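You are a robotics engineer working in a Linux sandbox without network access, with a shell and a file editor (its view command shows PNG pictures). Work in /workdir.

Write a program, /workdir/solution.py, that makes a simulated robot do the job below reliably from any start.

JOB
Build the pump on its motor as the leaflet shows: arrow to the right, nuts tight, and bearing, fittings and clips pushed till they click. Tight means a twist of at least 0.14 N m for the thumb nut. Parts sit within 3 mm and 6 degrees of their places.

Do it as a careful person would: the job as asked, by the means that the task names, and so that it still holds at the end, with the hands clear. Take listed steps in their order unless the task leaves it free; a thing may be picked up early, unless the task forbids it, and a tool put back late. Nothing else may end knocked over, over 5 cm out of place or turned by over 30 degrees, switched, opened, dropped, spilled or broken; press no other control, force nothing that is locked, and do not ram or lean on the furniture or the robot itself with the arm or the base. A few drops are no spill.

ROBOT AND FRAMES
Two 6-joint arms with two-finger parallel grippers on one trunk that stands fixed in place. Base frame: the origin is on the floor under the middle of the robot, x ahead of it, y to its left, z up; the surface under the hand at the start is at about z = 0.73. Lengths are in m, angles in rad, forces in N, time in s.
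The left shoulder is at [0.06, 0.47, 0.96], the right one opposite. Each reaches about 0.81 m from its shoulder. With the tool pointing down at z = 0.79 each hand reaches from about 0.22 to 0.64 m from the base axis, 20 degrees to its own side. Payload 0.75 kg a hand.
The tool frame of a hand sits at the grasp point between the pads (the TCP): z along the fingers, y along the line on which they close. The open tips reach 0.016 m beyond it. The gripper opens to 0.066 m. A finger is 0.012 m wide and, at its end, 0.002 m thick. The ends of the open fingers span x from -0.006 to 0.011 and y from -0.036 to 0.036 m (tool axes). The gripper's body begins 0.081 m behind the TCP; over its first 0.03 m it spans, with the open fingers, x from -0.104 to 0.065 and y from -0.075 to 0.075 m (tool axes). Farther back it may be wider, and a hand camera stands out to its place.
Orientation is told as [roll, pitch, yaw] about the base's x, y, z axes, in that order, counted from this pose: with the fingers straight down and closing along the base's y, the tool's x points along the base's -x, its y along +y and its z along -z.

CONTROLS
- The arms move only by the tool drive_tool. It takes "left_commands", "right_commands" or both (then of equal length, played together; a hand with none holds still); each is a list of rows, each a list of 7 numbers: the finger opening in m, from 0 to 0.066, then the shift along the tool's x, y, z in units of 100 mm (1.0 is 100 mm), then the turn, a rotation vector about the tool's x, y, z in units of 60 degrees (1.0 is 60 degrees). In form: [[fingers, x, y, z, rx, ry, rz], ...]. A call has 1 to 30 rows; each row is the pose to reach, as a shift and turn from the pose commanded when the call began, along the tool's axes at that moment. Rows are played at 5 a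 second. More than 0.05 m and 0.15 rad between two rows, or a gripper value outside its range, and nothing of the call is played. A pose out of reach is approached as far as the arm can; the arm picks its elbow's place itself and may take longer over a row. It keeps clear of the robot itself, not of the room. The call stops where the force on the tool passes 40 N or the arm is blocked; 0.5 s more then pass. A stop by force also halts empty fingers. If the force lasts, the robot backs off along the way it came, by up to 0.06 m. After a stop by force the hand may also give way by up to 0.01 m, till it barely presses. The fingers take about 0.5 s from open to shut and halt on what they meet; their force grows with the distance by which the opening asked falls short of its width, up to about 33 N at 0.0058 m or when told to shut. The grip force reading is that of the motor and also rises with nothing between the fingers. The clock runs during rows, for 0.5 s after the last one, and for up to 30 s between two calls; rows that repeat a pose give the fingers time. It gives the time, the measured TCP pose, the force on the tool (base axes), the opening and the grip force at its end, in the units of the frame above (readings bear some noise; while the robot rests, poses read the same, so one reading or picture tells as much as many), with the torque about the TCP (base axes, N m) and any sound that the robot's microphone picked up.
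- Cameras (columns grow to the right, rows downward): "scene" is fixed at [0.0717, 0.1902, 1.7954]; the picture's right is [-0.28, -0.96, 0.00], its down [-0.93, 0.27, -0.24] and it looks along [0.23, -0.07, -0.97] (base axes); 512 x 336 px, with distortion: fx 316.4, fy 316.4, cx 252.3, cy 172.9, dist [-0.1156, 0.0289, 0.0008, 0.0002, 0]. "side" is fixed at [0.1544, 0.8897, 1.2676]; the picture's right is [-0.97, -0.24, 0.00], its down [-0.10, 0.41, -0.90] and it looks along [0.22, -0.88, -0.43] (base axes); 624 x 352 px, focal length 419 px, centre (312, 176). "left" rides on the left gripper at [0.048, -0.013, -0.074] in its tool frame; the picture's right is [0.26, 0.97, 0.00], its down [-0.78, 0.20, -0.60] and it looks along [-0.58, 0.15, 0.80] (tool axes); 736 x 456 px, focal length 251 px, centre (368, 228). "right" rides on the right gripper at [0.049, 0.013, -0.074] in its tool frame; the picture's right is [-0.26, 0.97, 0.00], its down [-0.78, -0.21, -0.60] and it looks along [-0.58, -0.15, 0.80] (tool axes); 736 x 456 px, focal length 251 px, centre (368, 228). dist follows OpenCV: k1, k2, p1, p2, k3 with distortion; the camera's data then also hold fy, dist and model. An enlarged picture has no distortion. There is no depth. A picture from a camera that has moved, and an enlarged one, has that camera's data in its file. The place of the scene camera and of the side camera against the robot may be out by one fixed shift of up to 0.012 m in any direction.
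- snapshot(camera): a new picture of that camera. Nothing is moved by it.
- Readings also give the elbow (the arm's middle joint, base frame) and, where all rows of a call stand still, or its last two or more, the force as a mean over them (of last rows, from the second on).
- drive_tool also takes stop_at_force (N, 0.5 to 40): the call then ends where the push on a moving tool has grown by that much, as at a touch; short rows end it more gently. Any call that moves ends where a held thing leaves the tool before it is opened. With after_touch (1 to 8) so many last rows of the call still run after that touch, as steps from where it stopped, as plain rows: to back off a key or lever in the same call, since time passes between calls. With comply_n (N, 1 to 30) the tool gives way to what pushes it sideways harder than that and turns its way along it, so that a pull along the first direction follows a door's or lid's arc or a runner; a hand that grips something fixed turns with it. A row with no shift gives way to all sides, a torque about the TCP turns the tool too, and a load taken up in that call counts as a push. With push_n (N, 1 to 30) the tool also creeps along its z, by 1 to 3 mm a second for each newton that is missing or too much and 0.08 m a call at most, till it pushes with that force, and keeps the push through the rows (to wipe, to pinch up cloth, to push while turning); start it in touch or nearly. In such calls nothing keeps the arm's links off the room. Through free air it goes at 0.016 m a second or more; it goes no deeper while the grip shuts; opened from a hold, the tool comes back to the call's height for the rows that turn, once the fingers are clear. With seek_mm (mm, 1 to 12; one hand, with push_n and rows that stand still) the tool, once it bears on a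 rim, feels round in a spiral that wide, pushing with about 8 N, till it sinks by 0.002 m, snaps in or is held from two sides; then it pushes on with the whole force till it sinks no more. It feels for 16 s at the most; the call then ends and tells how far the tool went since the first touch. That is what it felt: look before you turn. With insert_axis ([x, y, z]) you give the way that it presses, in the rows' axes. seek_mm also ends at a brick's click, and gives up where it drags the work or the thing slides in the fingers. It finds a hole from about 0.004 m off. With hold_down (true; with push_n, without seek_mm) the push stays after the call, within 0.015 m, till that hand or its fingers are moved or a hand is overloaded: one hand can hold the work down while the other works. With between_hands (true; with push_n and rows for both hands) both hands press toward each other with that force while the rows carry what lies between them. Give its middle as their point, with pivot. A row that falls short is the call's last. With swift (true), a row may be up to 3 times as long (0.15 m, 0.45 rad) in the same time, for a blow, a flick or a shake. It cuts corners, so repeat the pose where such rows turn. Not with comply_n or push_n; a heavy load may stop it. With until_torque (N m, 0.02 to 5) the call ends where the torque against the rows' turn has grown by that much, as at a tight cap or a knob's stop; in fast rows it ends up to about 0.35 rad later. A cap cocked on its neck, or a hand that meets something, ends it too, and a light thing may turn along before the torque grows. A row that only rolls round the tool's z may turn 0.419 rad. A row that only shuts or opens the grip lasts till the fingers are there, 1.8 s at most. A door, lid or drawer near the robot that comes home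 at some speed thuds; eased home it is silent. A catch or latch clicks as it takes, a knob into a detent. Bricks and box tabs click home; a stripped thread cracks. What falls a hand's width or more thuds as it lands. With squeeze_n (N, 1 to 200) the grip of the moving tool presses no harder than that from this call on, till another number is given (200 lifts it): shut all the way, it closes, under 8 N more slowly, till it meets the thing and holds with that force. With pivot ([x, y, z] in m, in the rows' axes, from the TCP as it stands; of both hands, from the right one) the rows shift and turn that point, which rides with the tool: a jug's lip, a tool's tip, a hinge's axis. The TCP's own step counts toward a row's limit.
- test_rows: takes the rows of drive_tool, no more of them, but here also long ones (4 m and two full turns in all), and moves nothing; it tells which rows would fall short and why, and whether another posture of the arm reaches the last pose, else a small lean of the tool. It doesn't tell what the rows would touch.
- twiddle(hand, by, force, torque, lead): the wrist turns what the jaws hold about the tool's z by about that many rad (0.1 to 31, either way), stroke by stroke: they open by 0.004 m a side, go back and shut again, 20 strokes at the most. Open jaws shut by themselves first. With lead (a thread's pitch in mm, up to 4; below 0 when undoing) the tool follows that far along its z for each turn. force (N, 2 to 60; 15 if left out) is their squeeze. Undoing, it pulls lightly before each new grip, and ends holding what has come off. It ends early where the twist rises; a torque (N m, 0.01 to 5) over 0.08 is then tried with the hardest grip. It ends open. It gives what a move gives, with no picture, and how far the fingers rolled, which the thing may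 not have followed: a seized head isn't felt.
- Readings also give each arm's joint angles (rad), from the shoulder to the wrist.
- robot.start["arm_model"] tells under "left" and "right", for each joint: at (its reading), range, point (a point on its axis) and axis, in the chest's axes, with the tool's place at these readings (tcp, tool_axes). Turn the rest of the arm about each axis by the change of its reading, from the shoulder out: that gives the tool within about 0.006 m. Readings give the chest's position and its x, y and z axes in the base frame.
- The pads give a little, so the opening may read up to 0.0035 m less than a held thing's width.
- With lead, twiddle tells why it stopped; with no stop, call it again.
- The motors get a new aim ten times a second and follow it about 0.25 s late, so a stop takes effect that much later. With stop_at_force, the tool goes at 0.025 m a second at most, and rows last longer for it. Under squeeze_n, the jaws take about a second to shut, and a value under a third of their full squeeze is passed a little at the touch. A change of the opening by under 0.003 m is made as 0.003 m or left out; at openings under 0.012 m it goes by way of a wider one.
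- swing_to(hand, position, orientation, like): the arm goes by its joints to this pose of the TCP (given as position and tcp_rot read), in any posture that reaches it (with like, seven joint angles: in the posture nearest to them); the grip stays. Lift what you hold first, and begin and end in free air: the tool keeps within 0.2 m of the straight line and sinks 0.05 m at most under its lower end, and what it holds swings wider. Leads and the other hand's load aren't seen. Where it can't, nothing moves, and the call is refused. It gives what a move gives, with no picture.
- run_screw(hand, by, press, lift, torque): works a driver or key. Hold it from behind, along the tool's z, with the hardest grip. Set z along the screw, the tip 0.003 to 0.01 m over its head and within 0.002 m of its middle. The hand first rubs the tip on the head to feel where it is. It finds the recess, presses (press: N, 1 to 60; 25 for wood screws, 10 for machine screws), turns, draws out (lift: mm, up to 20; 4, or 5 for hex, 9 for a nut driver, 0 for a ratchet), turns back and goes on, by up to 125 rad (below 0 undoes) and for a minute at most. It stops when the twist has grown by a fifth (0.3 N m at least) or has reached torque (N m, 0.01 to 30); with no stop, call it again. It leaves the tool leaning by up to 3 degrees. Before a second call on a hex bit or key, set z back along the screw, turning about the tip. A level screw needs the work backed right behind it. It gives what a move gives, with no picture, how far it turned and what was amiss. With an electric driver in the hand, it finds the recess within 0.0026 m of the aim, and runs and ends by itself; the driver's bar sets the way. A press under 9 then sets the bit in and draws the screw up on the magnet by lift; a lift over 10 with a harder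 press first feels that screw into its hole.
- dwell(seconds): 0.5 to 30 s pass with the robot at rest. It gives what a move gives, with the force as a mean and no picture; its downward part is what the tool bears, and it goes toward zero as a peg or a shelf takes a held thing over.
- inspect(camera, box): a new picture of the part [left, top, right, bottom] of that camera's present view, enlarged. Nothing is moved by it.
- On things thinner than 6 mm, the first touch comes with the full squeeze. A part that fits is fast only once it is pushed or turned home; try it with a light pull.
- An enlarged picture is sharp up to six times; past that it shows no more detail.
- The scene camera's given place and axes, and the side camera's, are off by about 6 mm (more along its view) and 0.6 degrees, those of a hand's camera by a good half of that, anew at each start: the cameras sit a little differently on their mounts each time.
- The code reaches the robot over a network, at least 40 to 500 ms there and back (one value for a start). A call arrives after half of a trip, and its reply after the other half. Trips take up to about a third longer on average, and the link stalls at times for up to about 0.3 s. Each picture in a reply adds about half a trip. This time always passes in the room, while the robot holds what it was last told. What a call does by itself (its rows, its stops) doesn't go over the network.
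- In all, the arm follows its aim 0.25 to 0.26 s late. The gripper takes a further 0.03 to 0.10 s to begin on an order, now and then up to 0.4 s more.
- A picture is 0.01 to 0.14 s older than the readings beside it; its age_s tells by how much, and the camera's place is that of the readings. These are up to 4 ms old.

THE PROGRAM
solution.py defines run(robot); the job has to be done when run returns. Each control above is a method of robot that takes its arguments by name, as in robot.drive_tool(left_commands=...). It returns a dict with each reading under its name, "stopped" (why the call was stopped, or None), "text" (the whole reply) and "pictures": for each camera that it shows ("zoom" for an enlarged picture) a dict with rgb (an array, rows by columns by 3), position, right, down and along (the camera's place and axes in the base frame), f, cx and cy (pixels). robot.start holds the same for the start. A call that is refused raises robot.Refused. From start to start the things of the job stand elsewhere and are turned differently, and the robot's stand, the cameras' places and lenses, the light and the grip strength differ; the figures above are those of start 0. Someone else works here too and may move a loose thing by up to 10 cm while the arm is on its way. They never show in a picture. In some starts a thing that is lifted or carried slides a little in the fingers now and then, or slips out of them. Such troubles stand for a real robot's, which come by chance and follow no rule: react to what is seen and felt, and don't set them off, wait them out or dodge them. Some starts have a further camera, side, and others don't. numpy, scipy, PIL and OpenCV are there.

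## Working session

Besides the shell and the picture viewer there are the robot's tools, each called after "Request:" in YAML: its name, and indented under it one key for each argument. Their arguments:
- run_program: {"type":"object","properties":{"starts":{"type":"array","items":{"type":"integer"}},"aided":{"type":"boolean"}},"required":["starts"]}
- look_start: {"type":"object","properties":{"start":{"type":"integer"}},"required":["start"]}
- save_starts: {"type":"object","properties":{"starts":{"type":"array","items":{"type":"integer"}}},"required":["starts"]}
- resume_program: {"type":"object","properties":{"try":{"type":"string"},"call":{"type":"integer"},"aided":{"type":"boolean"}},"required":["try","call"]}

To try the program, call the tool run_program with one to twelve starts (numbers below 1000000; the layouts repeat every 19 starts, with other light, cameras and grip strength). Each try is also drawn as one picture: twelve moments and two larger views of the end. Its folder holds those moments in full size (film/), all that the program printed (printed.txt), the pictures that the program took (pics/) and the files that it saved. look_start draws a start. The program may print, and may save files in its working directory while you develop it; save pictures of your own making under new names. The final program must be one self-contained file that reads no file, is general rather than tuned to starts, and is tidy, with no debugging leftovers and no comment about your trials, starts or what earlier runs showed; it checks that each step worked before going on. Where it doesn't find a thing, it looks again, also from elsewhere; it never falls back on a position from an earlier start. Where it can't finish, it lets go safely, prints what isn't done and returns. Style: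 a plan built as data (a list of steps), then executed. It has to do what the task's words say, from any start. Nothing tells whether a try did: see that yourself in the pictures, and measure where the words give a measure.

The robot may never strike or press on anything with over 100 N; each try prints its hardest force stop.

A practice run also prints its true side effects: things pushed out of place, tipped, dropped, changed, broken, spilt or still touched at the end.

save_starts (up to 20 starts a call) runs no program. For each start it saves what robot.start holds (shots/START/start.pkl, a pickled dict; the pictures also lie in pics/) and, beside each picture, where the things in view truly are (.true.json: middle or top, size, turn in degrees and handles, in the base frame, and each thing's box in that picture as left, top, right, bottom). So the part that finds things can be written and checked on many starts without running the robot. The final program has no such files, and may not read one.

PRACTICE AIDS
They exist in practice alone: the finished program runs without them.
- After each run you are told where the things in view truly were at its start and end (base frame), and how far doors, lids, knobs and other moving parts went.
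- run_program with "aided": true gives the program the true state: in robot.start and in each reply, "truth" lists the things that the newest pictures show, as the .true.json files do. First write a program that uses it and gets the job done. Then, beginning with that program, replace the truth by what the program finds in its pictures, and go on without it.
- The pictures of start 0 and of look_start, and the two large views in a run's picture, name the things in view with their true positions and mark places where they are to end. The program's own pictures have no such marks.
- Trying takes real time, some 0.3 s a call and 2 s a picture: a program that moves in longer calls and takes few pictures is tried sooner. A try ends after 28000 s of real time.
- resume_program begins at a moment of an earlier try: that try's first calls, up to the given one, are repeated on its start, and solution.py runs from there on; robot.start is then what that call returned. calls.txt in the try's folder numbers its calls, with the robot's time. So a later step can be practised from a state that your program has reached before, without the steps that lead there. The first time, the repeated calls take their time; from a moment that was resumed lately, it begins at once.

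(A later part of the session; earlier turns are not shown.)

```bash
cd /workdir; cat src/g_arm.py src/h_sight.py
```

```text
# ---------------------------------------------------------------- moving an arm

FRICTION_BAND = np.array([4.5, 2.0, 7.0, 2.5, 3.0, 6.5]) * 1e-3
REST_SCATTER = np.array([1.5, 2.0, 2.0, 3.0, 3.0, 3.0]) * 1e-3
STIFFNESS = np.array([88.0, 220.0, 220.0, 55.0, 100.0, 45.0])
ROW_SHIFT, ROW_TURN = 0.045, 0.135


class Friction:
    """A Kalman filter over what keeps the joints short of their aims: the offset of the commanded pose,
    a drifting rest, each joint's friction, the shoulder's friction under load, and weights that sag."""

    COMMAND, DRIFT, BAND, LOAD = slice(0, 6), slice(6, 12), slice(12, 19), 22

    def __init__(self, linkage, joints):
        self.linkage = linkage
        self.state = np.concatenate([np.zeros(12), FRICTION_BAND, [0.27, 0.5, 0.76, 0.05, 0]])
        self.cov = np.diag([*[0] * 6, *REST_SCATTER, *0.2 * FRICTION_BAND, 0.05, 0.2, 0.2, 0.06, 0]) ** 2
        self.bounds = np.outer((0.4, 1.7), self.state[self.BAND])
        self.lose_command(joints)

    def reset(self, index, value, deviation):
        self.state[index], self.cov[index], self.cov[:, index] = value, 0, 0
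        index = np.arange(len(self.state))[index]
        self.cov[index, index] = np.square(deviation)

    def lose_command(self, joints):
        self.anchor = self.linkage.forward(joints)[0][:3, 3]
        self.reset(self.COMMAND, 0, [0.006] * 3 + [0.015] * 3)

    def doubt(self):
        """Makes the next rest count for more."""
        self.cov[self.DRIFT, self.DRIFT] += np.diag(1.3 * REST_SCATTER) ** 2

    def bear(self, mass):
        self.reset(self.LOAD, mass, 0.5 * mass)

    def rows(self, joints, way):
        tool, points, axes = self.linkage.forward(joints)
        weights = 9.81 * np.array([(np.cross(place - points, Z) * axes).sum(axis=1) * (np.arange(6) < last)
                                   for place, last in ((points[2], 2), (points[4], 3), (tool[:3, 3], 6))]).T
        weights /= STIFFNESS[:, None]
        lever = np.eye(6)
        lever[:3, 3:] = -cross_matrix(tool[:3, 3] - self.anchor)
        command = np.linalg.pinv(self.linkage.jacobian(joints), 0.005) @ lever
        loaded = way * np.eye(6)[1] * abs(weights[1] @ (0.8, 1.0, 0.5 + self.state[self.LOAD]))
        return np.column_stack([-command, np.eye(6), np.eye(6) * way, loaded, weights, weights[:, 2]])

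    def offset(self, joints, way=0):
        return self.rows(joints, way) @ self.state

    def learn(self, joints, miss, travel, way, distance):
        """Takes in a rest: `travel` is how far each joint has gone since it last turned round."""
        self.cov[self.DRIFT, self.DRIFT] += np.diag(REST_SCATTER * min(0.2 + 2 * distance, 1)) ** 2
        sliding = (np.abs(way) == 1) & (travel * way > 0.002)
        rows = self.rows(joints, np.where(np.abs(travel) > 0.002, np.sign(travel), way))
        doubt = rows @ self.cov @ rows.T + np.diag(REST_SCATTER ** 2 * np.where(sliding, 1, 4))
        miss = miss - rows @ self.state
        gain = self.cov @ rows.T @ np.linalg.inv(doubt)
        self.state += gain @ miss
        self.cov -= gain @ rows @ self.cov
        self.state[self.BAND] = np.clip(self.state[self.BAND], *self.bounds)


class Errors:
    """A Kalman filter over what the readings miss: each arm's joint offsets, play and tool mount, and
    the motor's pose."""

    PLAY = np.array([2.5, 1.5, 1.5, 2.0, 2.0, 2.0]) * 1e-3
    MOTOR = slice(36, 42)

    def __init__(self):
        arm = [0.015, 0.007, 0.007, 0.06, 0.06, 0.06, *self.PLAY, *[0.001] * 3, *[0.005] * 3]
        self.cov = np.diag(arm + arm + [0.1, 0.1, 0.001, 0.002, 0.002, 0.04]) ** 2
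        self.state, self.motor_guess = np.zeros(42), shift(0.45, 0, MOTOR_FOOT)

    def block(self, side, k):
        first = 18 * HANDS.index(side) + 6 * k
        return slice(first, first + 6)

    def joints(self, side):
        return self.state[self.block(side, 0)] + self.state[self.block(side, 1)]

    def mount(self, side):
        return moved(np.eye(4), self.state[self.block(side, 2)])

    def motor(self):
        return moved(self.motor_guess, self.state[self.MOTOR])

    def loosen(self, side, travel):
        """After a move the play seen before it says less."""
        play, kept = self.block(side, 1), 0.9 * np.exp(-np.abs(travel) / 0.06)
        self.state[play] *= kept
        self.cov[play] *= kept[:, None]
        self.cov[:, play] *= kept
        self.cov[play, play] += np.diag((1 - kept ** 2) * self.PLAY ** 2)

    def slope(self, arm, point, on_motor):
        """How each error would seem to move a thing at that point, as the arm's camera sees it."""
        tool, slope, lever = arm.tool(), np.zeros((6, 42)), np.eye(6)
        lever[:3, 3:] = -cross_matrix(point - tool[:3, 3])
        slope[:, self.block(arm.side, 0)] = slope[:, self.block(arm.side, 1)] = arm.linkage.jacobian(arm.posture())
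        slope[:, self.block(arm.side, 2)] = np.kron(np.eye(2), tool[:3, :3])
        slope = -lever @ slope
        if on_motor:
            slope[:, self.MOTOR] = np.eye(6)
            slope[:3, 39:] = -cross_matrix(point - self.motor()[:3, 3])
        return slope

    def update(self, slope, prior_cov, step, cov):
        """Takes in a fit that moved by `step` from its prior and left the covariance `cov`."""
        gain = self.cov @ slope.T @ np.linalg.inv(prior_cov)
        change = gain @ step
        self.state += change
        self.cov += np.diag((0.04 * change) ** 2) - gain @ (prior_cov - cov) @ gain.T


class Arm:
    """One arm, driven by its joints. `errors` holds what sight has shown to be wrong in its readings."""

    def __init__(self, robot, side, errors):
        self.robot, self.side, self.errors = robot, side, errors
        self.linkage = Linkage(robot.start["arm_model"][side], robot.start["chest position"])
        self.outward, self.clicks, self.jaws = np.sign(self.linkage.shoulder[1]), 0, WIDEST
        self.read(robot.start)
        self.friction = Friction(self.linkage, self.joints)
        self.aim = self.joints + self.friction.offset(self.joints)
        self.picture = View(robot.start["pictures"][side])
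        self.camera = inv(self.linkage.forward(self.joints)[0]) @ self.picture.pose
        self.held = None

    def read(self, reply):
        def get(name):
            return reply[f"{self.side}_{name}"]
        self.joints, self.opening = np.array(get("joint angles"))[JOINTS], get("opening")
        self.force = np.array(reply.get(f"{self.side}_mean force") or get("wrist_force"))
        self.torque, self.reply = np.array(get("torque")), reply
        self.clicks += "snap" in str(reply.get("heard"))

    def posture(self):
        return self.joints + self.errors.joints(self.side)

    def tool_at(self, posture):
        return self.linkage.forward(posture)[0] @ self.errors.mount(self.side)

    def tool(self):
        return self.tool_at(self.posture())

    def posture_for(self, tool):
        return self.linkage.solve(tool @ inv(self.errors.mount(self.side)))

    def send(self, aims, jaws=None, **options):
        """Plays the joint aims, one a row; tells why the robot stopped, if it did."""
        jaws = np.broadcast_to(self.jaws if jaws is None else jaws, len(aims))
        before = self.joints
        for first in range(0, len(aims), 30):
            origin = inv(self.linkage.forward(self.aim)[0])
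            steps = [origin @ self.linkage.forward(aim)[0] for aim in aims[first:first + 30]]
            rows = [[float(v) for v in (width, *step[:3, 3] * 10, *rotvec(step) / (60 * DEG))]
                    for width, step in zip(jaws[first:], steps)]
            self.read(self.robot.drive_tool(**{f"{self.side}_commands": rows}, **options))
            self.aim, self.jaws = aims[first + len(rows) - 1], rows[-1][0]
            if self.reply["stopped"]:
                self.lose_aim()
                break
        self.errors.loosen(self.side, self.joints - before)
        return self.reply["stopped"]

    def lose_aim(self):
        """After a stop the robot aims at about where the arm is."""
        self.friction.lose_command(self.joints)
        self.aim = self.joints + self.friction.offset(self.joints)

    def spaced(self, aims):
        """The aims, with rows put between those that lie too far apart."""
        rows = [self.aim]
        for aim in aims:
            start, count = rows[-1], 0
            while True:
                count += 1
                part = [start + (aim - start) * k / count for k in range(count + 1)]
                poses = [self.linkage.forward(q)[0] for q in part]
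                steps = [gap(b, a) for a, b in zip(poses, poses[1:])]
                if all(norm(s[:3]) < ROW_SHIFT and norm(s[3:]) < ROW_TURN for s in steps):
                    break
            rows += part[1:]
        return rows[1:]

    def follow(self, postures, free=True, settle=3, **options):
        """Goes through the postures, each joint led by its friction, and comes to rest at the last."""
        if np.isnan(postures).any():
            raise Setback("out of reach")
        before, shown = self.joints, self.errors.joints(self.side)
        goals = np.array(postures) - shown
        aims, way, turned = [], np.zeros(6), before
        for step, goal in zip(np.diff([before, *goals], axis=0), goals):
            turned = np.where(way * step < 0, goal - step, turned)
            way = np.clip(np.where(way * step < 0, 0, way) + step / 0.001, -1, 1)
            aims.append(goal + self.friction.offset(goal, way))
        rows = self.spaced(aims + aims[-1:] * settle + [goals[-1] + self.friction.offset(goals[-1])])
        stopped = self.send(rows, **options)
        trace_move(self, goals[-1], before, way)
        if free and not stopped:
            self.friction.learn(self.joints, aims[-1] - self.joints, self.joints - turned, way,
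                                norm(self.joints - before))
        return stopped

    def line(self, start, end, pace):
        """Postures on the straight way between two tool poses, `pace` metres apart."""
        step = gap(end, start)
        count = int(np.ceil(max(norm(step[:3]), 0.2 * norm(step[3:]), 1e-9) / pace))
        postures = self.posture_for(np.array([blend(start, end, (k + 1) / count) for k in range(count)]))
        if np.isnan(postures).any():
            raise Setback("out of reach")
        return postures

    def glide(self, tool, pace=0.008, **options):
        return self.follow(self.line(self.tool(), tool, pace), **options)

    def press(self, force, point, tool=None, shares=(0.4, 0.7, 1, 1, 1), **options):
        """Leans on a point with that force: each joint aims beyond its place by what the force bends it back."""
        posture = self.posture() if tool is None else self.posture_for(tool)
        if np.isnan(posture).any():
            raise Setback("out of reach")
        moment = np.cross(point - self.tool_at(posture)[:3, 3], force)
        bend = self.linkage.jacobian(posture).T @ np.append(force, moment) / STIFFNESS
        rest = posture - self.errors.joints(self.side)
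        aims = [rest + share * bend + self.friction.offset(rest, np.clip(share * bend / 0.003, -1, 1))
                for share in shares]
        return self.send(self.spaced(aims), **options)

    def ease(self):
        """Takes any push off the hand, where it stands."""
        rest = self.joints + self.friction.offset(self.joints)
        if np.abs(rest - self.aim).max() > 0.008:
            self.send(self.spaced([(rest + self.aim) / 2, rest, rest]))

    def grip(self, width, **options):
        return self.send([self.aim] * 3, np.clip(width, 0, WIDEST), **options)

    def look(self, points=None, margin=0.01, most=5.0):
        """A picture of the hand's camera, enlarged round the points; its pose is in the tool's frame."""
        if points is None:
            return View(self.robot.snapshot(camera=self.side)["pictures"][self.side], self.camera)
        pixels, depth = self.picture.placed(self.tool() @ self.camera).project(points)
        size = self.picture.size
        pad = (margin * self.picture.f / depth)[:, None]
        low, high = np.clip((pixels - pad).min(axis=0), 0, size), np.clip((pixels + pad).max(axis=0), 0, size)
        half = size / 2 * np.clip(((high - low) / size).max(), 1 / most, 1)
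        middle = np.clip((low + high) / 2, half, size - half)
        window = [int(round(v)) for v in (*(middle - half), *(middle + half))]
        return View(self.robot.inspect(camera=self.side, box=window)["pictures"]["zoom"], self.camera)
# ---------------------------------------------------------------- seeing

PARKED = {"left": (0.28, 0.47, 1.06), "right": (0.28, -0.47, 1.06)}
GOOD_FIT = 0.38


def leaning(yaw, lean):
    """The tool's axes when its camera's side, lowered by `lean`, faces away from the direction `yaw`."""
    return rot(yaw * Z) @ rot(-lean * Y) @ FINGERS_DOWN


def tilts(angle):
    return [np.zeros(3), *(s * angle * axis for axis in (X, Y, Z) for s in (-1, 1))]


class Eyes:
    """Fits the models to the hand cameras' pictures and keeps the arms' errors up to date."""

    def __init__(self, errors):
        self.errors, self.built = errors, {}
        self.rebuild()

    def rebuild(self):
        """Makes the pump's model anew from the motor and the parts that are on it."""
        self.pump = Shape().add(MOTOR)
        for part in self.built.values():
            self.pump.add(part.kind.shape, part.pose)
        self.pump_cloud = np.vstack([MOTOR_CLOUD, *(apply(p.pose, p.kind.cloud) for p in self.built.values())])

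    def blockers(self, arm, with_held=True):
        shape = fingers(arm.opening)
        if arm.held and with_held:
            shape.add(arm.held.kind.shape, arm.held.pose)
        return Shape().add(shape, arm.tool(), edges=False)

    def find_fingers(self, arm):
        """Sets the camera's place against the fingers from a picture of them."""
        for width in (0.044, 0.036, 0.052):
            arm.grip(width)
            arm.grip(width)
            view = arm.look(apply(arm.tool(), [TIP - 0.012 * Z + s * width / 2 * Y for s in (-1, 1)]), 0.012)
            cov = spread((0.003, 0.003, 0.006), 0.4 * DEG, view.pose, -view.pose[:3, 3])
            guesses = [moved(np.eye(4), depth * view.pose[:3, 2]) for depth in (0, -0.005, 0.005, -0.01, 0.01)]
            fit = locate(fingers(arm.opening), [view], guesses, cov, 0.008, tries=6, prior=np.eye(4))
            note("fingers", fit)
            if fit.support > 0.45:
                arm.camera = inv(fit.pose) @ arm.camera
                return
        raise Setback(f"the {arm.side} camera doesn't show its fingers")

    def sight(self, arm, view, shape, prior, own_cov=None, guesses=None, reach=None, blockers=None):
        """The fit of a model near its prior pose. Without a covariance of its own it stands on the motor."""
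        tool = arm.tool()
        view = view.placed(tool @ view.pose)
        slope = self.errors.slope(arm, prior[:3, 3], own_cov is None)
        cov = slope @ self.errors.cov @ slope.T + spread(0.0003, 0.1 * DEG) + (0 if own_cov is None else own_cov)
        blockers = blockers or self.blockers(arm)
        reach = reach or 3 * np.sqrt(np.trace(cov[:3, :3]) / 3) + 0.001
        fit = locate(shape, [view], guesses or [prior], cov, reach, blockers, prior=prior)
        fit.good = fit.support > GOOD_FIT and fit.surprise < 6
        if fit.good:
            self.errors.update(slope, cov, gap(fit.pose, prior), fit.cov)
            fit.seen = arm.tool() @ inv(tool) @ fit.pose
        note("sight", fit)
        return fit

    def see_pump(self, arm, view=None, rough=False, blockers=None, guide=None):
        """Fits the pump, or only the part of it that is named as the guide."""
        motor, shape = self.errors.motor(), self.pump
        if guide:
            shape = Shape().add(shape, edges=False).add(self.built[guide].kind.shape, self.built[guide].pose)
        view = view or arm.look(apply(motor, shape.vertices()), 0.04 if rough else 0.008)
        guesses = [moved(motor, (0, 0, 0, *tilt)) for tilt in tilts(4 * DEG)] if rough else None
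        return self.sight(arm, view, shape, motor, None, guesses, 0.05 if rough else None, blockers)

    def pump_top(self, arm, kind, pose):
        """A picture of a part, whose pose is in the motor's frame, and of the pump beside it."""
        level = min(apply(pose, kind.vertices)[:, 2].min(), STUD_TOP - 0.012)
        plate = [(*np.multiply(c, MM), level + z) for c in corners(29) for z in (-0.012, 0.005)]
        return arm.look(apply(self.errors.motor(), np.vstack([plate, apply(pose, kind.vertices)])), 0.003)

    def list_part(self, name, part):
        """Puts a part into the pump's model, or with None takes it out."""
        self.built = {key: p for key, p in {**self.built, name: part}.items() if p}
        self.rebuild()

    def see_built(self, arm, name, guide=None):
        """Where a listed part lies in the motor's frame, if it is seen near its place."""
        part = self.built[name]
        kind, view = part.kind, self.pump_top(arm, part.kind, part.pose)
        self.list_part(name, None)
        self.see_pump(arm, view, False, self.blockers(arm).add(kind.shape, self.errors.motor() @ part.pose), guide)
        motor = self.errors.motor()
        cov = spread((0.001, 0.001, 0.003), 2 * DEG, motor @ part.pose)
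        fit = self.sight(arm, view, kind.shape, motor @ part.pose, cov, blockers=self.blockers(arm).add(self.pump, motor))
        self.list_part(name, part)
        return kind.twin(inv(self.errors.motor()) @ fit.seen, part.pose) if fit.good and fit.support > 0.48 else None

    def see_load(self, arm, view=None):
        """Finds how the held part sits in the fingers: it may have slid along its axis or swung between the pads.
        Tells whether it could be made out."""
        held = arm.held
        if arm.opening < 0.6 * held.width:
            raise Setback(f"the {held.kind.name} isn't in the fingers")
        view = view or arm.look(apply(arm.tool() @ held.pose, held.kind.vertices), 0.006)
        blockers = fingers(arm.opening).add(self.pump, inv(arm.tool()) @ self.errors.motor(), edges=False)
        fresh = held.anchor is None
        prior = held.pose if fresh else held.anchor
        for looseness, swings in ((1, [0]), (3, [0, -12, 12, -25, 25, -40, 40])):
            guesses = [shift(*TIP) @ turn(swing * DEG * Y) @ shift(*-TIP) @ held.pose for swing in swings]
            across = 0.0008 if fresh else 0.00025
            cov = looseness ** 2 * (spread((across, across, 0.001), 0, prior)
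                                    + spread(0, DEG * np.array([0.8, 3.0, 0.8]), lever=prior[:3, 3] - TIP))
            fit = locate(held.kind.shape, [view], guesses, cov, 0.003 * looseness, blockers, prior=prior)
            note("load", fit)
            if fit.support > GOOD_FIT:
                held.pose = fit.pose
                if fresh or fit.surprise * looseness > 3:
                    held.anchor = fit.pose
                return True
        return False

    def spot_motor(self, arm):
        """Searches a wide picture for the motor; tells where it seems to stand, or None."""
        view = arm.look()
        view = view.placed(arm.tool() @ view.pose)
        guesses = [shift(x, y, MOTOR_FOOT) for x in (0.35, 0.43, 0.51, 0.59) for y in np.arange(-0.32, 0.33, 0.08)]
        guesses = [g for g in guesses if view.holds(view.project(g[:3, 3] + 0.05 * Z)[0], 30)]
        cov = spread((0.06, 0.06, 0.02), 4 * DEG)
        fit = locate(MOTOR, [view], guesses, cov, 0.05, self.blockers(arm), tries=8, cell=2, reaches=(8, 5, 3))
        note("spot", fit)
        return fit.pose if fit.support > GOOD_FIT else None
```

```bash
cd /workdir; cat src/i_bench.py src/j_route.py
```

```text
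# ---------------------------------------------------------------- what is on the table

CELL = 0.0015
PALM_MARGIN = 0.005
GRID = np.stack(np.meshgrid(np.arange(0.15, 0.82, CELL), np.arange(-0.72, 0.72, CELL), [TABLE + 0.008],
                            indexing="ij"), axis=-1)[:, :, 0]


class Tints:
    """A wide picture's brightness and tint, each against that of the wooden table."""

    def __init__(self, view, blockers):
        self.view, self.blockers = view, blockers
        logs = np.log(cv2.GaussianBlur(view.rgb.astype(np.float32), (0, 0), 0.8) + 6)
        self.image = logs @ np.array([[0, 1, 0], [1, -1, 0], [0, -1, 1]], np.float32).T
        pixels, depth = view.project(GRID[::8, ::8].reshape(-1, 3))
        table = sample(self.image, pixels[None])[0][view.holds(pixels) & (depth > 0.05)]
        table = table[table[:, 0] > np.quantile(table[:, 0], 0.9) - 0.9]
        warmth = table[:, 1] - table[:, 2]
        self.wood = np.median(table[warmth > np.quantile(warmth, 0.85) - 0.15], axis=0)
        self.image -= self.wood

    def at(self, points):
        """The tints at the points (rows by columns), how unlike wood they are, and which are in the picture."""
        pixels, depth = self.view.project(points)
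        tints = sample(self.image, pixels)
        return tints, np.hypot(tints[..., 1] / 0.1, tints[..., 2] / 0.15), self.view.holds(pixels) & (depth > 0.05)

    def hidden(self, points, blockers=None, grown=0.003):
        return (blockers or self.blockers).hides(points, self.view.pose[:3, 3], grown)


class Bench:
    """The loose things and the obstacles, as they were last seen."""

    def __init__(self, eyes):
        self.eyes, self.things, self.nearest = eyes, [], 0.35
        self.furnish(Shape())

    def furnish(self, leaflet):
        self.furniture = Shape().add(BASE_PLATE).add(leaflet)
        self.furniture_cloud = self.furniture.cloud(0.012)

    def fixed(self):
        return Shape().add(self.eyes.pump, self.eyes.errors.motor(), edges=False).add(self.furniture)

    def obstacles(self, without=None):
        """Points on the pump and on the loose things."""
        return np.vstack([apply(self.eyes.errors.motor(), self.eyes.pump_cloud),
                          *(apply(t.pose, t.kind.cloud) for t in self.things if t is not without)])

    def clearance(self, arm, tool, opening, obstacles, load=None):
        """How far the hand, its load and the forearm stay from everything, less a margin for bulky things."""
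        grip = fingers(opening)
        if load:
            grip.add(load.kind.shape, load.pose, edges=False)
        local, bulky = apply(inv(tool), obstacles), apply(inv(tool), self.furniture_cloud)
        local = np.vstack([local[np.abs(local + 0.1 * Z).max(axis=1) < 0.2], bulky[np.abs(bulky).max(axis=1) < 0.26]])
        tips, palm = apply(tool, grip.vertices()), apply(tool, PALM.vertices())
        wrist = apply(tool, arm.linkage.wrist_in_tool)
        along, offsets = unit(arm.linkage.shoulder - wrist), obstacles[::3] - wrist
        offsets -= np.maximum(offsets @ along, 0)[:, None] * along
        return min(grip.clearance(local[np.abs(local).max(axis=1) < 0.11]), PALM.clearance(local) - PALM_MARGIN,
                   tips[:, 2].min() - TABLE + 0.003, palm[:, 2].min() - TABLE - PALM_MARGIN,
                   self.furniture.clearance(np.vstack([tips, palm])) - PALM_MARGIN,
                   np.linalg.norm(offsets, axis=1).min() - 0.045)

    def ground(self, point):
        """The height of what a thing at that place rests on."""
        if np.all(np.abs(apply(inv(self.eyes.errors.motor()), point)[:2]) < (0.055, 0.062)):
            return MOTOR_FOOT + 0.008
        holders = [t for t in self.things if t.kind is HOLDER and norm((t.middle() - point)[:2]) > 0.015]
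        return TABLE + 0.006 * any(np.abs(apply(inv(t.pose), point)[:2]).max() < 0.052 for t in holders)

    def see(self, arm, thing, doubt=0.004):
        """Looks closely at a loose thing and corrects its pose."""
        kind = thing.kind
        view = arm.look(apply(thing.pose, kind.vertices), 0.004 + 2 * doubt)
        prior = kind.settled(thing.pose, self.ground(thing.middle()))
        blockers = self.eyes.blockers(arm).add(self.fixed())
        for height, tilt in ((0.0005, 0.3 * DEG), (0.005, 8 * DEG)):
            cov = spread((doubt, doubt, height), (tilt, tilt, 5 * DEG), lever=prior[:3, 3] - thing.middle())
            fit = self.eyes.sight(arm, view, kind.shape, prior, cov, blockers=blockers)
            if fit.good:
                reverse = kind.is_reversed(fit.pose, fit.traces[0].view, blockers)
                thing.pose = fit.seen @ kind.mark.reverse if reverse else fit.seen
                self.enter(thing)
                if reverse:
                    raise Setback(f"the {kind.name} lies the other way round")
                return
        self.things = [other for other in self.things if other is not thing]
        raise Setback(f"the {kind.name} isn't where it was")

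    def glance(self, arm):
        view = arm.look()
        return Tints(view.placed(arm.tool() @ view.pose), self.eyes.blockers(arm).add(self.fixed()))

    def find_leaflet(self, glances):
        """Places the leaflet where the pictures show paper inside its lower edges and none outside."""
        def rim(inset):
            half = LEAFLET_HALF - inset
            return np.array([y * Y + inset * LEAFLET_SLOPE for y in np.linspace(-half, half, 16)]
                            + [s * half * Y + d * LEAFLET_SLOPE for s in (-1, 1) for d in np.linspace(0.01, 0.12, 8)])
        centre, step = np.array([*self.eyes.errors.motor()[:2, 3] + (0.21, 0), 0]), np.array([0.012, 0.02, 4 * DEG])
        papers, signs = [], np.repeat([1, -1], 32)
        for glance in glances:
            rows, columns = np.mgrid[:glance.view.size[1]:2, :glance.view.size[0]:2]
            rays = glance.view.rays(np.column_stack([columns.ravel(), rows.ravel()]))
            hidden = glance.hidden(glance.view.pose[:3, 3] + 0.3 * unit(rays)).reshape(rows.shape)
            tints = glance.image[::2, ::2]
            paper = np.clip(1.5 - np.linalg.norm(tints[..., 1:] - GREY, axis=2) / 0.12, -1, 1)
            papers.append((np.minimum(paper, np.clip(3 * tints[..., 0] + 1, -1, 1)) * ~hidden).astype(np.float32))
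        for span, inset in ((9, 0.009), (5, 0.003)):
            points = np.vstack([rim(inset), rim(-inset)])
            places = centre + step * np.array(list(itertools.product(range(-span, span + 1), repeat=3)))
            poses = [frame(rot(yaw * Z), (x, y, TABLE)) for x, y, yaw in places]
            world, scores = np.array([apply(pose, points) for pose in poses]), 0
            for glance, paper in zip(glances, papers):
                pixels, depth = glance.view.project(world)
                scores += (sample(paper, pixels / 2) * (glance.view.holds(pixels) & (depth > 0.05))) @ signs
            centre, step = places[np.argmax(scores)], step / 4
        log("leaflet", centre * (1000, 1000, 57.3), scores.max())
        self.furnish(Shape().add(LEAFLET, poses[np.argmax(scores)]))

    def scan(self, arm, glance=None, around=None, radius=0.45):
        """Strikes out the things that are gone from a wide picture, and takes in the new ones."""
        glance = glance or self.glance(arm)
        blockers = self.eyes.blockers(arm).add(self.fixed())
        for thing in list(self.things):
            points = apply(thing.pose, thing.kind.cloud)[::3]
            _, odd, shown = (values[0] for values in glance.at(points[None]))
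            shown &= ~glance.hidden(points, blockers)
            if shown.mean() > 0.7 and (odd[shown] > 0.45).mean() < 0.3:
                log("gone", thing.kind.name, thing.middle() * 1000)
                self.things.remove(thing)
        around = glance.view.pose[:3, 3] if around is None else around
        tints, odd, shown = glance.at(GRID)
        marked = shown & (odd > 0.62) & (np.linalg.norm(GRID[..., :2] - around[:2], axis=2) < radius + 0.1)
        known = Shape().add(self.furniture)
        for thing in self.things:
            known.add(thing.kind.shape, thing.pose, edges=False)
        marked[marked] = ~glance.hidden(GRID[marked], blockers)
        marked[marked] = ~glance.hidden(GRID[marked], known, 0.007)
        marked = cv2.morphologyEx(marked.astype(np.uint8), cv2.MORPH_CLOSE, np.ones((3, 3)))
        marked = cv2.morphologyEx(marked, cv2.MORPH_OPEN, np.ones((3, 3)))
        keep_scan(glance, marked)
        count, labels, stats, _ = cv2.connectedComponentsWithStats(marked)
        for k in np.argsort(-stats[:, 4]):
            if k and stats[k, 4] * CELL ** 2 > 60e-6 and stats[k, 2:4].max() * CELL < 0.17:
                blob = labels == k
                place = GRID[blob].mean(axis=0)
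                covered = any(norm((t.middle() - place)[:2]) < 0.6 * t.kind.radius for t in self.things
                              if t.kind is not HOLDER)
                if norm((place - around)[:2]) < radius and not covered:
                    tint = np.average(tints[blob][:, 1:], axis=0, weights=np.minimum(odd[blob], 3) ** 2)
                    self.identify(arm, glance.view, place, ConvexHull(GRID[blob][:, :2]).volume, tint)

    def identify(self, arm, wide, place, area, tint):
        """Fits the kinds of like tint and size to an enlarged picture of a patch, and lists the best."""
        def cover(kind, rest):
            pixels = wide.project(apply(shift(*place[:2], TABLE) @ rest, kind.vertices))[0]
            return ConvexHull(wide.on_plane(pixels, place[2])[:, :2]).volume
        options = [(kind, rest) for kind in KINDS for rest in kind.rests
                   if kind.resembles(tint) and 0.2 < area / cover(kind, rest) < 2.8]
        log("patch", place * 1000, round(area * 1e6), tint, [k.name for k, _ in options])
        if not options:
            return
        view = arm.look(place[None], 2 * max(kind.radius for kind, _ in options))
        view = view.placed(arm.tool() @ view.pose)
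        blockers, fits = self.eyes.blockers(arm).add(self.fixed()), []
        for kind, rest in options:
            guesses = [shift(*place[:2], self.ground(place)) @ yaw @ rest for yaw in kind.yaws(rest)]
            cov = spread((0.015, 0.015, 0.004), (1.5 * DEG, 1.5 * DEG, 15 * DEG))
            fit = locate(kind.shape, [view], guesses, cov, 0.006 + 0.4 * kind.radius, blockers, reaches=(12, 6, 3))
            whole = Trace(kind.shape, fit.pose, view, border=-400)
            fit.kind, fit.merit = kind, fit.merit * min(1, 0.25 + fit.count / max(len(whole.points), 1))
            fits.append(fit)
        best = max(fits, key=lambda fit: fit.merit)
        log("    ", [(f.kind.name, round(f.merit, 2)) for f in fits])
        note(best.kind.name.replace(" ", "_"), best)
        if best.merit > 0.42:
            reverse = best.kind.is_reversed(best.pose, view, blockers)
            self.enter(Thing(best.kind, best.pose @ best.kind.mark.reverse if reverse else best.pose))

    def enter(self, thing):
        """Lists a thing in place of whatever was thought to lie just there."""
        def overlaps(other):
            apart = norm((other.middle() - thing.middle())[:2])
            stacked = (other.kind is HOLDER) != (thing.kind is HOLDER)
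            return other is thing or apart < 0.5 * (other.kind.radius + thing.kind.radius) and not stacked
        self.things = [other for other in self.things if not overlaps(other)] + [thing]
# ---------------------------------------------------------------- choosing grasps and ways

RELAY_COST = 2.0
HEADROOM = 0.015
RELAY_SPOTS = [(0.29, 0.0), (0.25, 0.1), (0.25, -0.1), (0.36, 0.28), (0.36, -0.28)]


def penalty(value, good, bad):
    """Nothing from `good` on, one at `bad`, and endless beyond it."""
    share = np.maximum((good - value) / (good - bad), 0)
    return np.where(share <= 1, share ** 2, np.inf)


def discomfort(arm, tools):
    """How ill each tool pose suits the arm; endless where it can't take it."""
    angles, limits = arm.posture_for(tools), arm.linkage.limits
    room = (np.minimum(angles - limits[:, 0], limits[:, 1] - angles) * (1, 4, 4, 1, 1.5, 1)).min(axis=-1)
    return (2 * penalty(arm.linkage.slack(tools), 0.04, 0.005) + penalty(room, 0.45, 0.12)
            + penalty(angles[..., 4], 0.6, 0.25) + np.nan_to_num(0.2 * angles[..., 3] ** 2 + 0.02 * angles[..., 5] ** 2))


def cheapest(costs):
    return tuple(int(k) for k in np.unravel_index(costs.argmin(), costs.shape))


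def raised(pose, height):
    return shift(z=height) @ pose


def within_reach(arm, tool):
    """The pose, drawn level toward the shoulder if the arm needs that."""
    for _ in range(60):
        if arm.linkage.slack(tool) > 0.015:
            break
        tool = moved(tool, unit((arm.linkage.shoulder - tool[:3, 3]) * (1, 1, 0)) * 0.01)
    return tool


class Place:
    """Placements of a part, each with its symmetric twins, and what every arm's grasps cost at them."""

    def __init__(self, bench, arms, kind, poses, lift, play, things=None, grasps=None, final=False):
        self.bench, self.arms, self.grasps, self.play, self.things = bench, arms, grasps or kind.grasps, play, things
        self.poses, self.clouds = np.array(poses)[:, None] @ spins(kind.folds), {}
        self.tools = self.poses[None] @ np.array([inv(grasp.pose) for grasp in self.grasps])[:, None, None]
        usable = self.tools[..., 2, 2] < 0.05
        tools = self.tools[usable]
        widths = np.broadcast_to(np.array([g.width + play for g in self.grasps])[:, None, None], usable.shape)[usable]
        lowest = (tools[:, 2, 3] - TABLE + (tools[:, 2, :3] @ PALM.vertices().T).min(axis=1) - PALM_MARGIN,
                  tools[:, 2, 3] - TABLE + (tools[:, 2, :3] @ fingers(0).vertices().T).min(axis=1)
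                  - widths / 2 * np.abs(tools[:, 2, 1]))
        cost = (penalty(lowest[0], 0.02, 0.002) + penalty(lowest[1], 0.003, 0.001)
                + (np.arctan2(-tools[:, 2, 0], -tools[:, 2, 2]) - 0.35) ** 2 + tools[:, 2, 1] ** 2)
        usable[usable], tools, cost = np.isfinite(cost), tools[np.isfinite(cost)], cost[np.isfinite(cost)]
        self.cost = np.full((len(arms), *usable.shape), np.inf)
        for costs, arm in zip(self.cost, arms):
            costs[usable] = cost + np.maximum(discomfort(arm, tools), 0.5 * discomfort(arm, shift(*lift) @ tools))
        if final:
            self.cost += np.array([grasp.clumsy for grasp in self.grasps])[:, None, None]
        self.best, self.checked = self.cost.min(axis=3), set()

    def twin(self, stance):
        return int(self.cost[stance].argmin())

    def confirm(self, stance):
        """Adds the cost of nearby obstacles to the best twin of (arm, grasp, placement); true if that was known."""
        (a, g, m), s = stance, self.twin(stance)
        if (*stance, s) in self.checked:
            return True
        without = self.things[m] if self.things else None
        if without not in self.clouds:
            self.clouds[without] = self.bench.obstacles(without)
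        width = self.grasps[g].width
        room = min(self.bench.clearance(self.arms[a], self.tools[g, m, s], opening, self.clouds[without])
                   for opening in {min(width + self.play, WIDEST), width - 0.002 * (self.play > 0)})
        self.cost[a, g, m, s] += 2 * penalty(room, 0.005, -0.0015 if self.arms[a].held else 0.0003)
        self.best[stance] = self.cost[stance].min()
        self.checked.add((*stance, s))
        return False

    def choice(self):
        """The arm, the grasp and the part's pose at the cheapest stance of all, if there is one."""
        while np.isfinite(self.best.min()):
            stance = cheapest(self.best + np.array([grasp.cost for grasp in self.grasps])[:, None])
            if self.confirm(stance):
                return self.arms[stance[0]], self.grasps[stance[1]], self.poses[stance[2], self.twin(stance)]
        return None


class Leg:
    """One carry: which arm takes which thing by which grasp, and where it sets it down."""

    def __init__(self, source, start, target, end, cost):
        self.arm, self.grasp = source.arms[start[0]], source.grasps[start[1]]
        self.thing, self.cost, self.target = source.things[start[2]], cost, target
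        self.pick = source.tools[(*start[1:], source.twin(start))]
        self.pose = target.poses[end[2], target.twin(end)]


def first_leg(source, seat, relays=None):
    """The first carry of the cheapest way from the source to the seat, with up to two rests on the table."""
    grip = np.array([grasp.cost for grasp in source.grasps])[:, None]
    while True:
        onward = [seat.best + grip]
        for _ in range(2 if relays else 0):
            resting = (relays.best + onward[-1].min(axis=2, keepdims=True)).min(axis=(0, 1)) + RELAY_COST
            onward.append(relays.best + resting + grip)
        totals = [source.best + costs.min(axis=2, keepdims=True) for costs in onward]
        rests = int(np.argmin([total.min() for total in totals]))
        if not np.isfinite(totals[rests].min()):
            return None
        stances = [(source, cheapest(totals[rests]))]
        for left in range(rests, -1, -1):
            a, g, _ = stances[-1][1]
            m = int(onward[left][a, g].argmin())
            stances.append((relays if left else seat, (a, g, m)))
            if left:
                stances.append((relays, (*cheapest(relays.best[..., m] + onward[left - 1].min(axis=2)), m)))
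        if all([place.confirm(stance) for place, stance in stances]):
            return Leg(*stances[0], *stances[1], totals[rests].min())


def relay_poses(bench, kind):
    """Resting poses on free spots of the table, no nearer to its edge than things were found."""
    spots = GRID[54:300:7, 220:-220:7, :2].reshape(-1, 2)
    spots = spots[spots[:, 0] > bench.nearest + 0.02]
    room = cKDTree(bench.obstacles()[:, :2]).query(spots)[0] - kind.radius
    costs = [np.linalg.norm(spots - wanted, axis=1) + 0.2 * penalty(room, 0.05, 0.008) for wanted in RELAY_SPOTS]
    return [shift(*spots[cost.argmin()], TABLE) @ yaw @ rest
            for cost in costs for rest in kind.rests for yaw in kind.yaws(rest)]


def travel(bench, arm, goal):
    """Takes the hand to the pose: straight up, across over whatever is in the way, and straight down."""
    start, obstacles = arm.tool(), bench.obstacles()
    hand = fingers(arm.opening).add(PALM)
    if arm.held:
        hand.add(arm.held.kind.shape, arm.held.pose)
    hand = hand.vertices()

    def probe(posture):
        tool = arm.tool_at(posture)
        return posture, apply(tool, hand), bench.clearance(arm, tool, arm.opening, obstacles, arm.held)

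    def between(a, b):
        stride, least = np.linalg.norm(a[1] - b[1], axis=1).max(), min(a[2], b[2])
        if stride < 0.008 or least < 0 or a[2] + b[2] - stride > 2 * HEADROOM:
            return least
        middle = probe((a[0] + b[0]) / 2)
        return min(between(a, middle), between(middle, b))

    def room(postures):
        probes = [probe(posture) for posture in postures]
        return min(between(a, b) for a, b in zip(probes, probes[1:]))

    def over(tool, level):
        height = level - apply(tool, hand)[:, 2].min()
        return within_reach(arm, raised(tool, height)) if height > 0 else tool
    ends, ways = [arm.posture(), arm.posture_for(goal)], []
    if np.isnan(ends).any():
        raise Setback("out of reach")
    tightest = [min(probe(end)[2], HEADROOM) for end in ends]
    for level in (0, 0.79, 0.85, 0.925, 1.0, 1.06):
        try:
            up, down = ([end, *arm.line(tool, over(tool, level), 0.02)] for end, tool in zip(ends, (start, goal)))
        except Setback:
            continue
        spare = [room(part) - min(least, 0.5 * least) + 0.001 for part, least in zip((up, down), tightest)]
        ways.append((min(*spare, 0.5 * (room([up[-1], down[-1]]) - HEADROOM)), [*up[1:], up[-1], down[-1], *down[::-1]]))
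        if ways[-1][0] >= 0:
            break
    spare, way = max(ways, key=lambda way: way[0], default=(-1, None))
    if spare < -0.005:
        raise Setback(f"no free way for the {arm.side} arm")
    if arm.follow(way):
        raise Setback(f"the {arm.side} arm was stopped on its way")
```

```bash
cd /workdir; cat src/k_work.py
```

```text
# ---------------------------------------------------------------- looking round, picking up and putting down

PICK_PLAY, RELEASE_PLAY = 0.010, 0.005
HOVER = 0.06
MOTOR_LOOKS = [(0, 0.45, 0.3), (0.6, 0.4, 0.24), (-0.6, 0.4, 0.24), (0, 0.75, 0.23), (1.2, 0.2, 0.24), (0, 0.45, 0.22)]
TABLE_LOOKS = [(0.42, 0.1, 0.3), (0.3, 0.12, 0), (0.3, 0.42, 0), (0.42, 0.42, 0.3)]


class Workshop:
    """The two arms, their eyes and the table, with the moves that all steps share."""

    def __init__(self, robot):
        self.robot, self.errors = robot, Errors()
        self.arms = [Arm(robot, side, self.errors) for side in HANDS]
        self.eyes = Eyes(self.errors)
        self.bench = Bench(self.eyes)
        self.chance = np.random.default_rng(0)

    def parked(self, arm):
        return norm(arm.tool()[:3, 3] - PARKED[arm.side]) < 0.04

    def park(self, arm):
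        if not self.parked(arm):
            travel(self.bench, arm, frame(FINGERS_DOWN, PARKED[arm.side]))

    def go(self, arm, tool):
        self.park(self.arms[arm is self.arms[0]])
        travel(self.bench, arm, within_reach(arm, tool))

    def look_at(self, arm, point, yaw=0.0, lean=0.45, distance=0.22):
        """Brings the hand's camera to bear on the point, turned by `yaw` from the way the shoulder sees it."""
        axes = leaning(heading(point - arm.linkage.shoulder) + yaw * arm.outward, lean)
        ray = axes @ arm.camera[:3, :3] @ unit([0, -0.42, 1])
        self.go(arm, frame(axes, point - ray * distance - axes @ arm.camera[:3, 3]))

    def calibrate(self):
        """Finds the fingers, the motor and the leaflet, and with them the errors of both arms."""
        for arm in self.arms:
            self.park(arm)
            self.eyes.find_fingers(arm)
            arm.grip(WIDEST)
        for arm, y in itertools.product(self.arms, (0.05, 0.16, -0.04)):
            self.go(arm, frame(FINGERS_DOWN, (0.37, y * arm.outward, 1.06)))
            found = self.eyes.spot_motor(arm)
            if found is not None:
                break
        else:
            raise Setback("the motor can't be found")
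        self.errors.motor_guess = shift(*found[:2, 3], MOTOR_FOOT)
        glances = []
        for arm in self.arms:
            good = 0
            for look in MOTOR_LOOKS * 2:
                if good < len(MOTOR_LOOKS):
                    self.look_at(arm, apply(self.errors.motor(), 0.08 * Z), *look)
                    good += self.eyes.see_pump(arm, rough=good < 2).good
            if good < 3:
                raise Setback(f"the {arm.side} camera can't make out the motor")
            for y in (-0.05, 0.15):
                self.go(arm, frame(leaning(-0.26 * arm.outward, 0.7), (0.44, found[1, 3] + y * arm.outward, 1.04)))
                glances.append(self.bench.glance(arm))
        self.bench.find_leaflet(glances)

    def survey(self, wanted=None):
        """Looks over the table, from other places each time, or just till it finds a thing of the wanted kind."""
        for arm in sorted(self.arms, key=lambda arm: abs(arm.tool()[1, 3])):
            for x, y, lean in TABLE_LOOKS:
                stray = self.chance.uniform(-1, 1, 3) * (0.06, 0.1, 0.5) * (wanted is not None)
                self.go(arm, frame(leaning(stray[2] - 0.26 * arm.outward, lean),
                                   (x + stray[0], y * arm.outward + stray[1], 1.04)))
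                self.bench.scan(arm)
                if any(thing.kind is wanted for thing in self.bench.things):
                    return
        if wanted is None:
            self.bench.nearest = min([self.bench.nearest, *(thing.middle()[0] for thing in self.bench.things)])

    def choose(self, kind, seats, lift):
        """The next carry for a part of this kind on its way to one of the seats."""
        if not any(thing.kind is kind for thing in self.bench.things):
            self.survey(kind)
        things = [thing for thing in self.bench.things if thing.kind is kind]
        if not things:
            raise Impasse(f"no {kind.name} can be found")
        poses = [kind.settled(thing.pose, self.bench.ground(thing.middle())) for thing in things]
        source = Place(self.bench, self.arms, kind, poses, HOVER * Z, PICK_PLAY, things)
        seat = Place(self.bench, self.arms, kind, seats, lift, RELEASE_PLAY, final=True)
        leg = first_leg(source, seat)
        if leg is None or leg.cost > RELAY_COST:
            relays = Place(self.bench, self.arms, kind, relay_poses(self.bench, kind), HOVER * Z, PICK_PLAY)
            leg = first_leg(source, seat, relays)
        if leg is None:
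            raise Setback(f"there is no way to take the {kind.name}")
        leg.final = leg.target is seat
        log("LEG", kind.name, leg.arm.side, round(leg.grasp.lean / DEG), leg.final, round(leg.cost, 2),
            leg.thing.middle() * 1000, leg.pose[:3, 3] * 1000)
        return leg

    def pick(self, leg):
        arm, thing, kind = leg.arm, leg.thing, leg.thing.kind
        self.go(arm, raised(leg.pick, HOVER))
        arm.grip(leg.grasp.width + PICK_PLAY)
        self.bench.scan(arm, around=thing.middle(), radius=0.15)
        if thing not in self.bench.things:
            raise Setback(f"the {kind.name} has been moved")
        hold = inv(kind.settled(thing.pose, self.bench.ground(thing.middle()))) @ leg.pick
        self.bench.see(arm, thing)
        if self.bench.clearance(arm, thing.pose @ hold, arm.opening, self.bench.obstacles(thing)) < -0.002:
            raise Setback(f"something is in the way of the {kind.name}")
        for height in (0.025, 0, 0, 0):
            arm.glide(raised(thing.pose @ hold, height))
            self.bench.see(arm, thing, 0.002)
            miss = apply(inv(arm.tool()) @ thing.pose @ hold, TIP) - TIP
            log("   miss", miss * 1000)
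            if np.all(np.abs(miss) < (0.0015, 0.002, 0.0012)):
                break
        if np.any(np.abs(miss) > 0.004):
            raise Setback(f"the fingers don't get round the {kind.name}")
        pose = kind.twin(inv(arm.tool()) @ thing.pose, leg.grasp.pose)
        arm.grip(leg.grasp.width - kind.squash if kind.squash else 0)
        log("   grip", arm.opening, arm.reply[arm.side + "_finger_force"])
        self.bench.things.remove(thing)
        arm.held = Thing(kind, shift(y=-miss[1]) @ pose, leg.grasp.width)
        arm.friction.bear(kind.mass)
        arm.glide(raised(arm.tool(), 0.04))
        if not self.eyes.see_load(arm):
            raise Setback(f"the {kind.name} can't be made out in the fingers")
        log("   held", gap(arm.held.pose, pose) * KK, gap(arm.held.pose, leg.grasp.pose) * KK)

    def let_go(self, arm, play=RELEASE_PLAY):
        arm.grip(arm.held.width + play)
        held, arm.held = arm.held, None
        arm.friction.bear(0)
        return Thing(held.kind, arm.tool() @ held.pose)

    def put_down(self, arm, pose):
        self.go(arm, raised(pose @ inv(arm.held.pose), 0.03))
        self.eyes.see_load(arm)
        arm.glide(raised(pose @ inv(arm.held.pose), -0.0005), 0.005, free=False)
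        self.bench.enter(self.let_go(arm, PICK_PLAY))
        arm.glide(raised(arm.tool(), HOVER))

    def holder(self):
        return next((arm for arm in self.arms if arm.held), None)

    def stance(self, arm, poses, lift, play):
        """The best of the poses for the held part, turned as suits the hand; None if none will do."""
        choice = Place(self.bench, [arm], arm.held.kind, poses, lift, play, grasps=[arm.held]).choice()
        return None if choice is None else choice[2]

    def set_aside(self, arm):
        pose = self.stance(arm, relay_poses(self.bench, arm.held.kind), HOVER * Z, PICK_PLAY)
        if pose is None:
            raise Setback(f"the {arm.held.kind.name} can't be put down")
        self.put_down(arm, pose)

    def fetch(self, kind, seats, lift):
        """Gets a part into a hand in a grasp that suits a seat on the motor; gives that hand and that seat."""
        for _ in range(5):
            if not self.holder():
                leg = self.choose(kind, self.errors.motor() @ seats, lift)
                self.pick(leg)
                if not leg.final:
                    self.put_down(leg.arm, leg.pose)
                    continue
            arm = self.holder()
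            pose = self.stance(arm, self.errors.motor() @ seats, lift, RELEASE_PLAY)
            if pose is not None:
                return arm, inv(self.errors.motor()) @ pose
            self.set_aside(arm)
        raise Setback(f"the {kind.name} doesn't come to hand the right way")

    def regain(self):
        """After a setback: takes any push off the hands, and looks below one that has lost its part."""
        for arm in self.arms:
            arm.ease()
            if arm.held and arm.opening < 0.6 * arm.held.width:
                self.let_go(arm)
                self.look_at(arm, np.append(arm.tool()[:2, 3], TABLE), lean=0.1, distance=0.33)
                self.bench.scan(arm)

    def persist(self, action, remedy=None, patience=10):
        """Repeats the action till it goes through."""
        last = None
        while patience > 0:
            try:
                if last:
                    (remedy or self.regain)()
                return action()
            except (Setback, self.robot.Refused) as trouble:
                last, patience = trouble, patience - getattr(trouble, "weight", 1)
                setback(self, trouble)
        raise Setback(str(last))

    def stand_down(self):
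        """Puts down what a hand still holds and takes both hands out of the way."""
        if self.holder():
            self.set_aside(self.holder())
        for arm in self.arms:
            self.park(arm)
```

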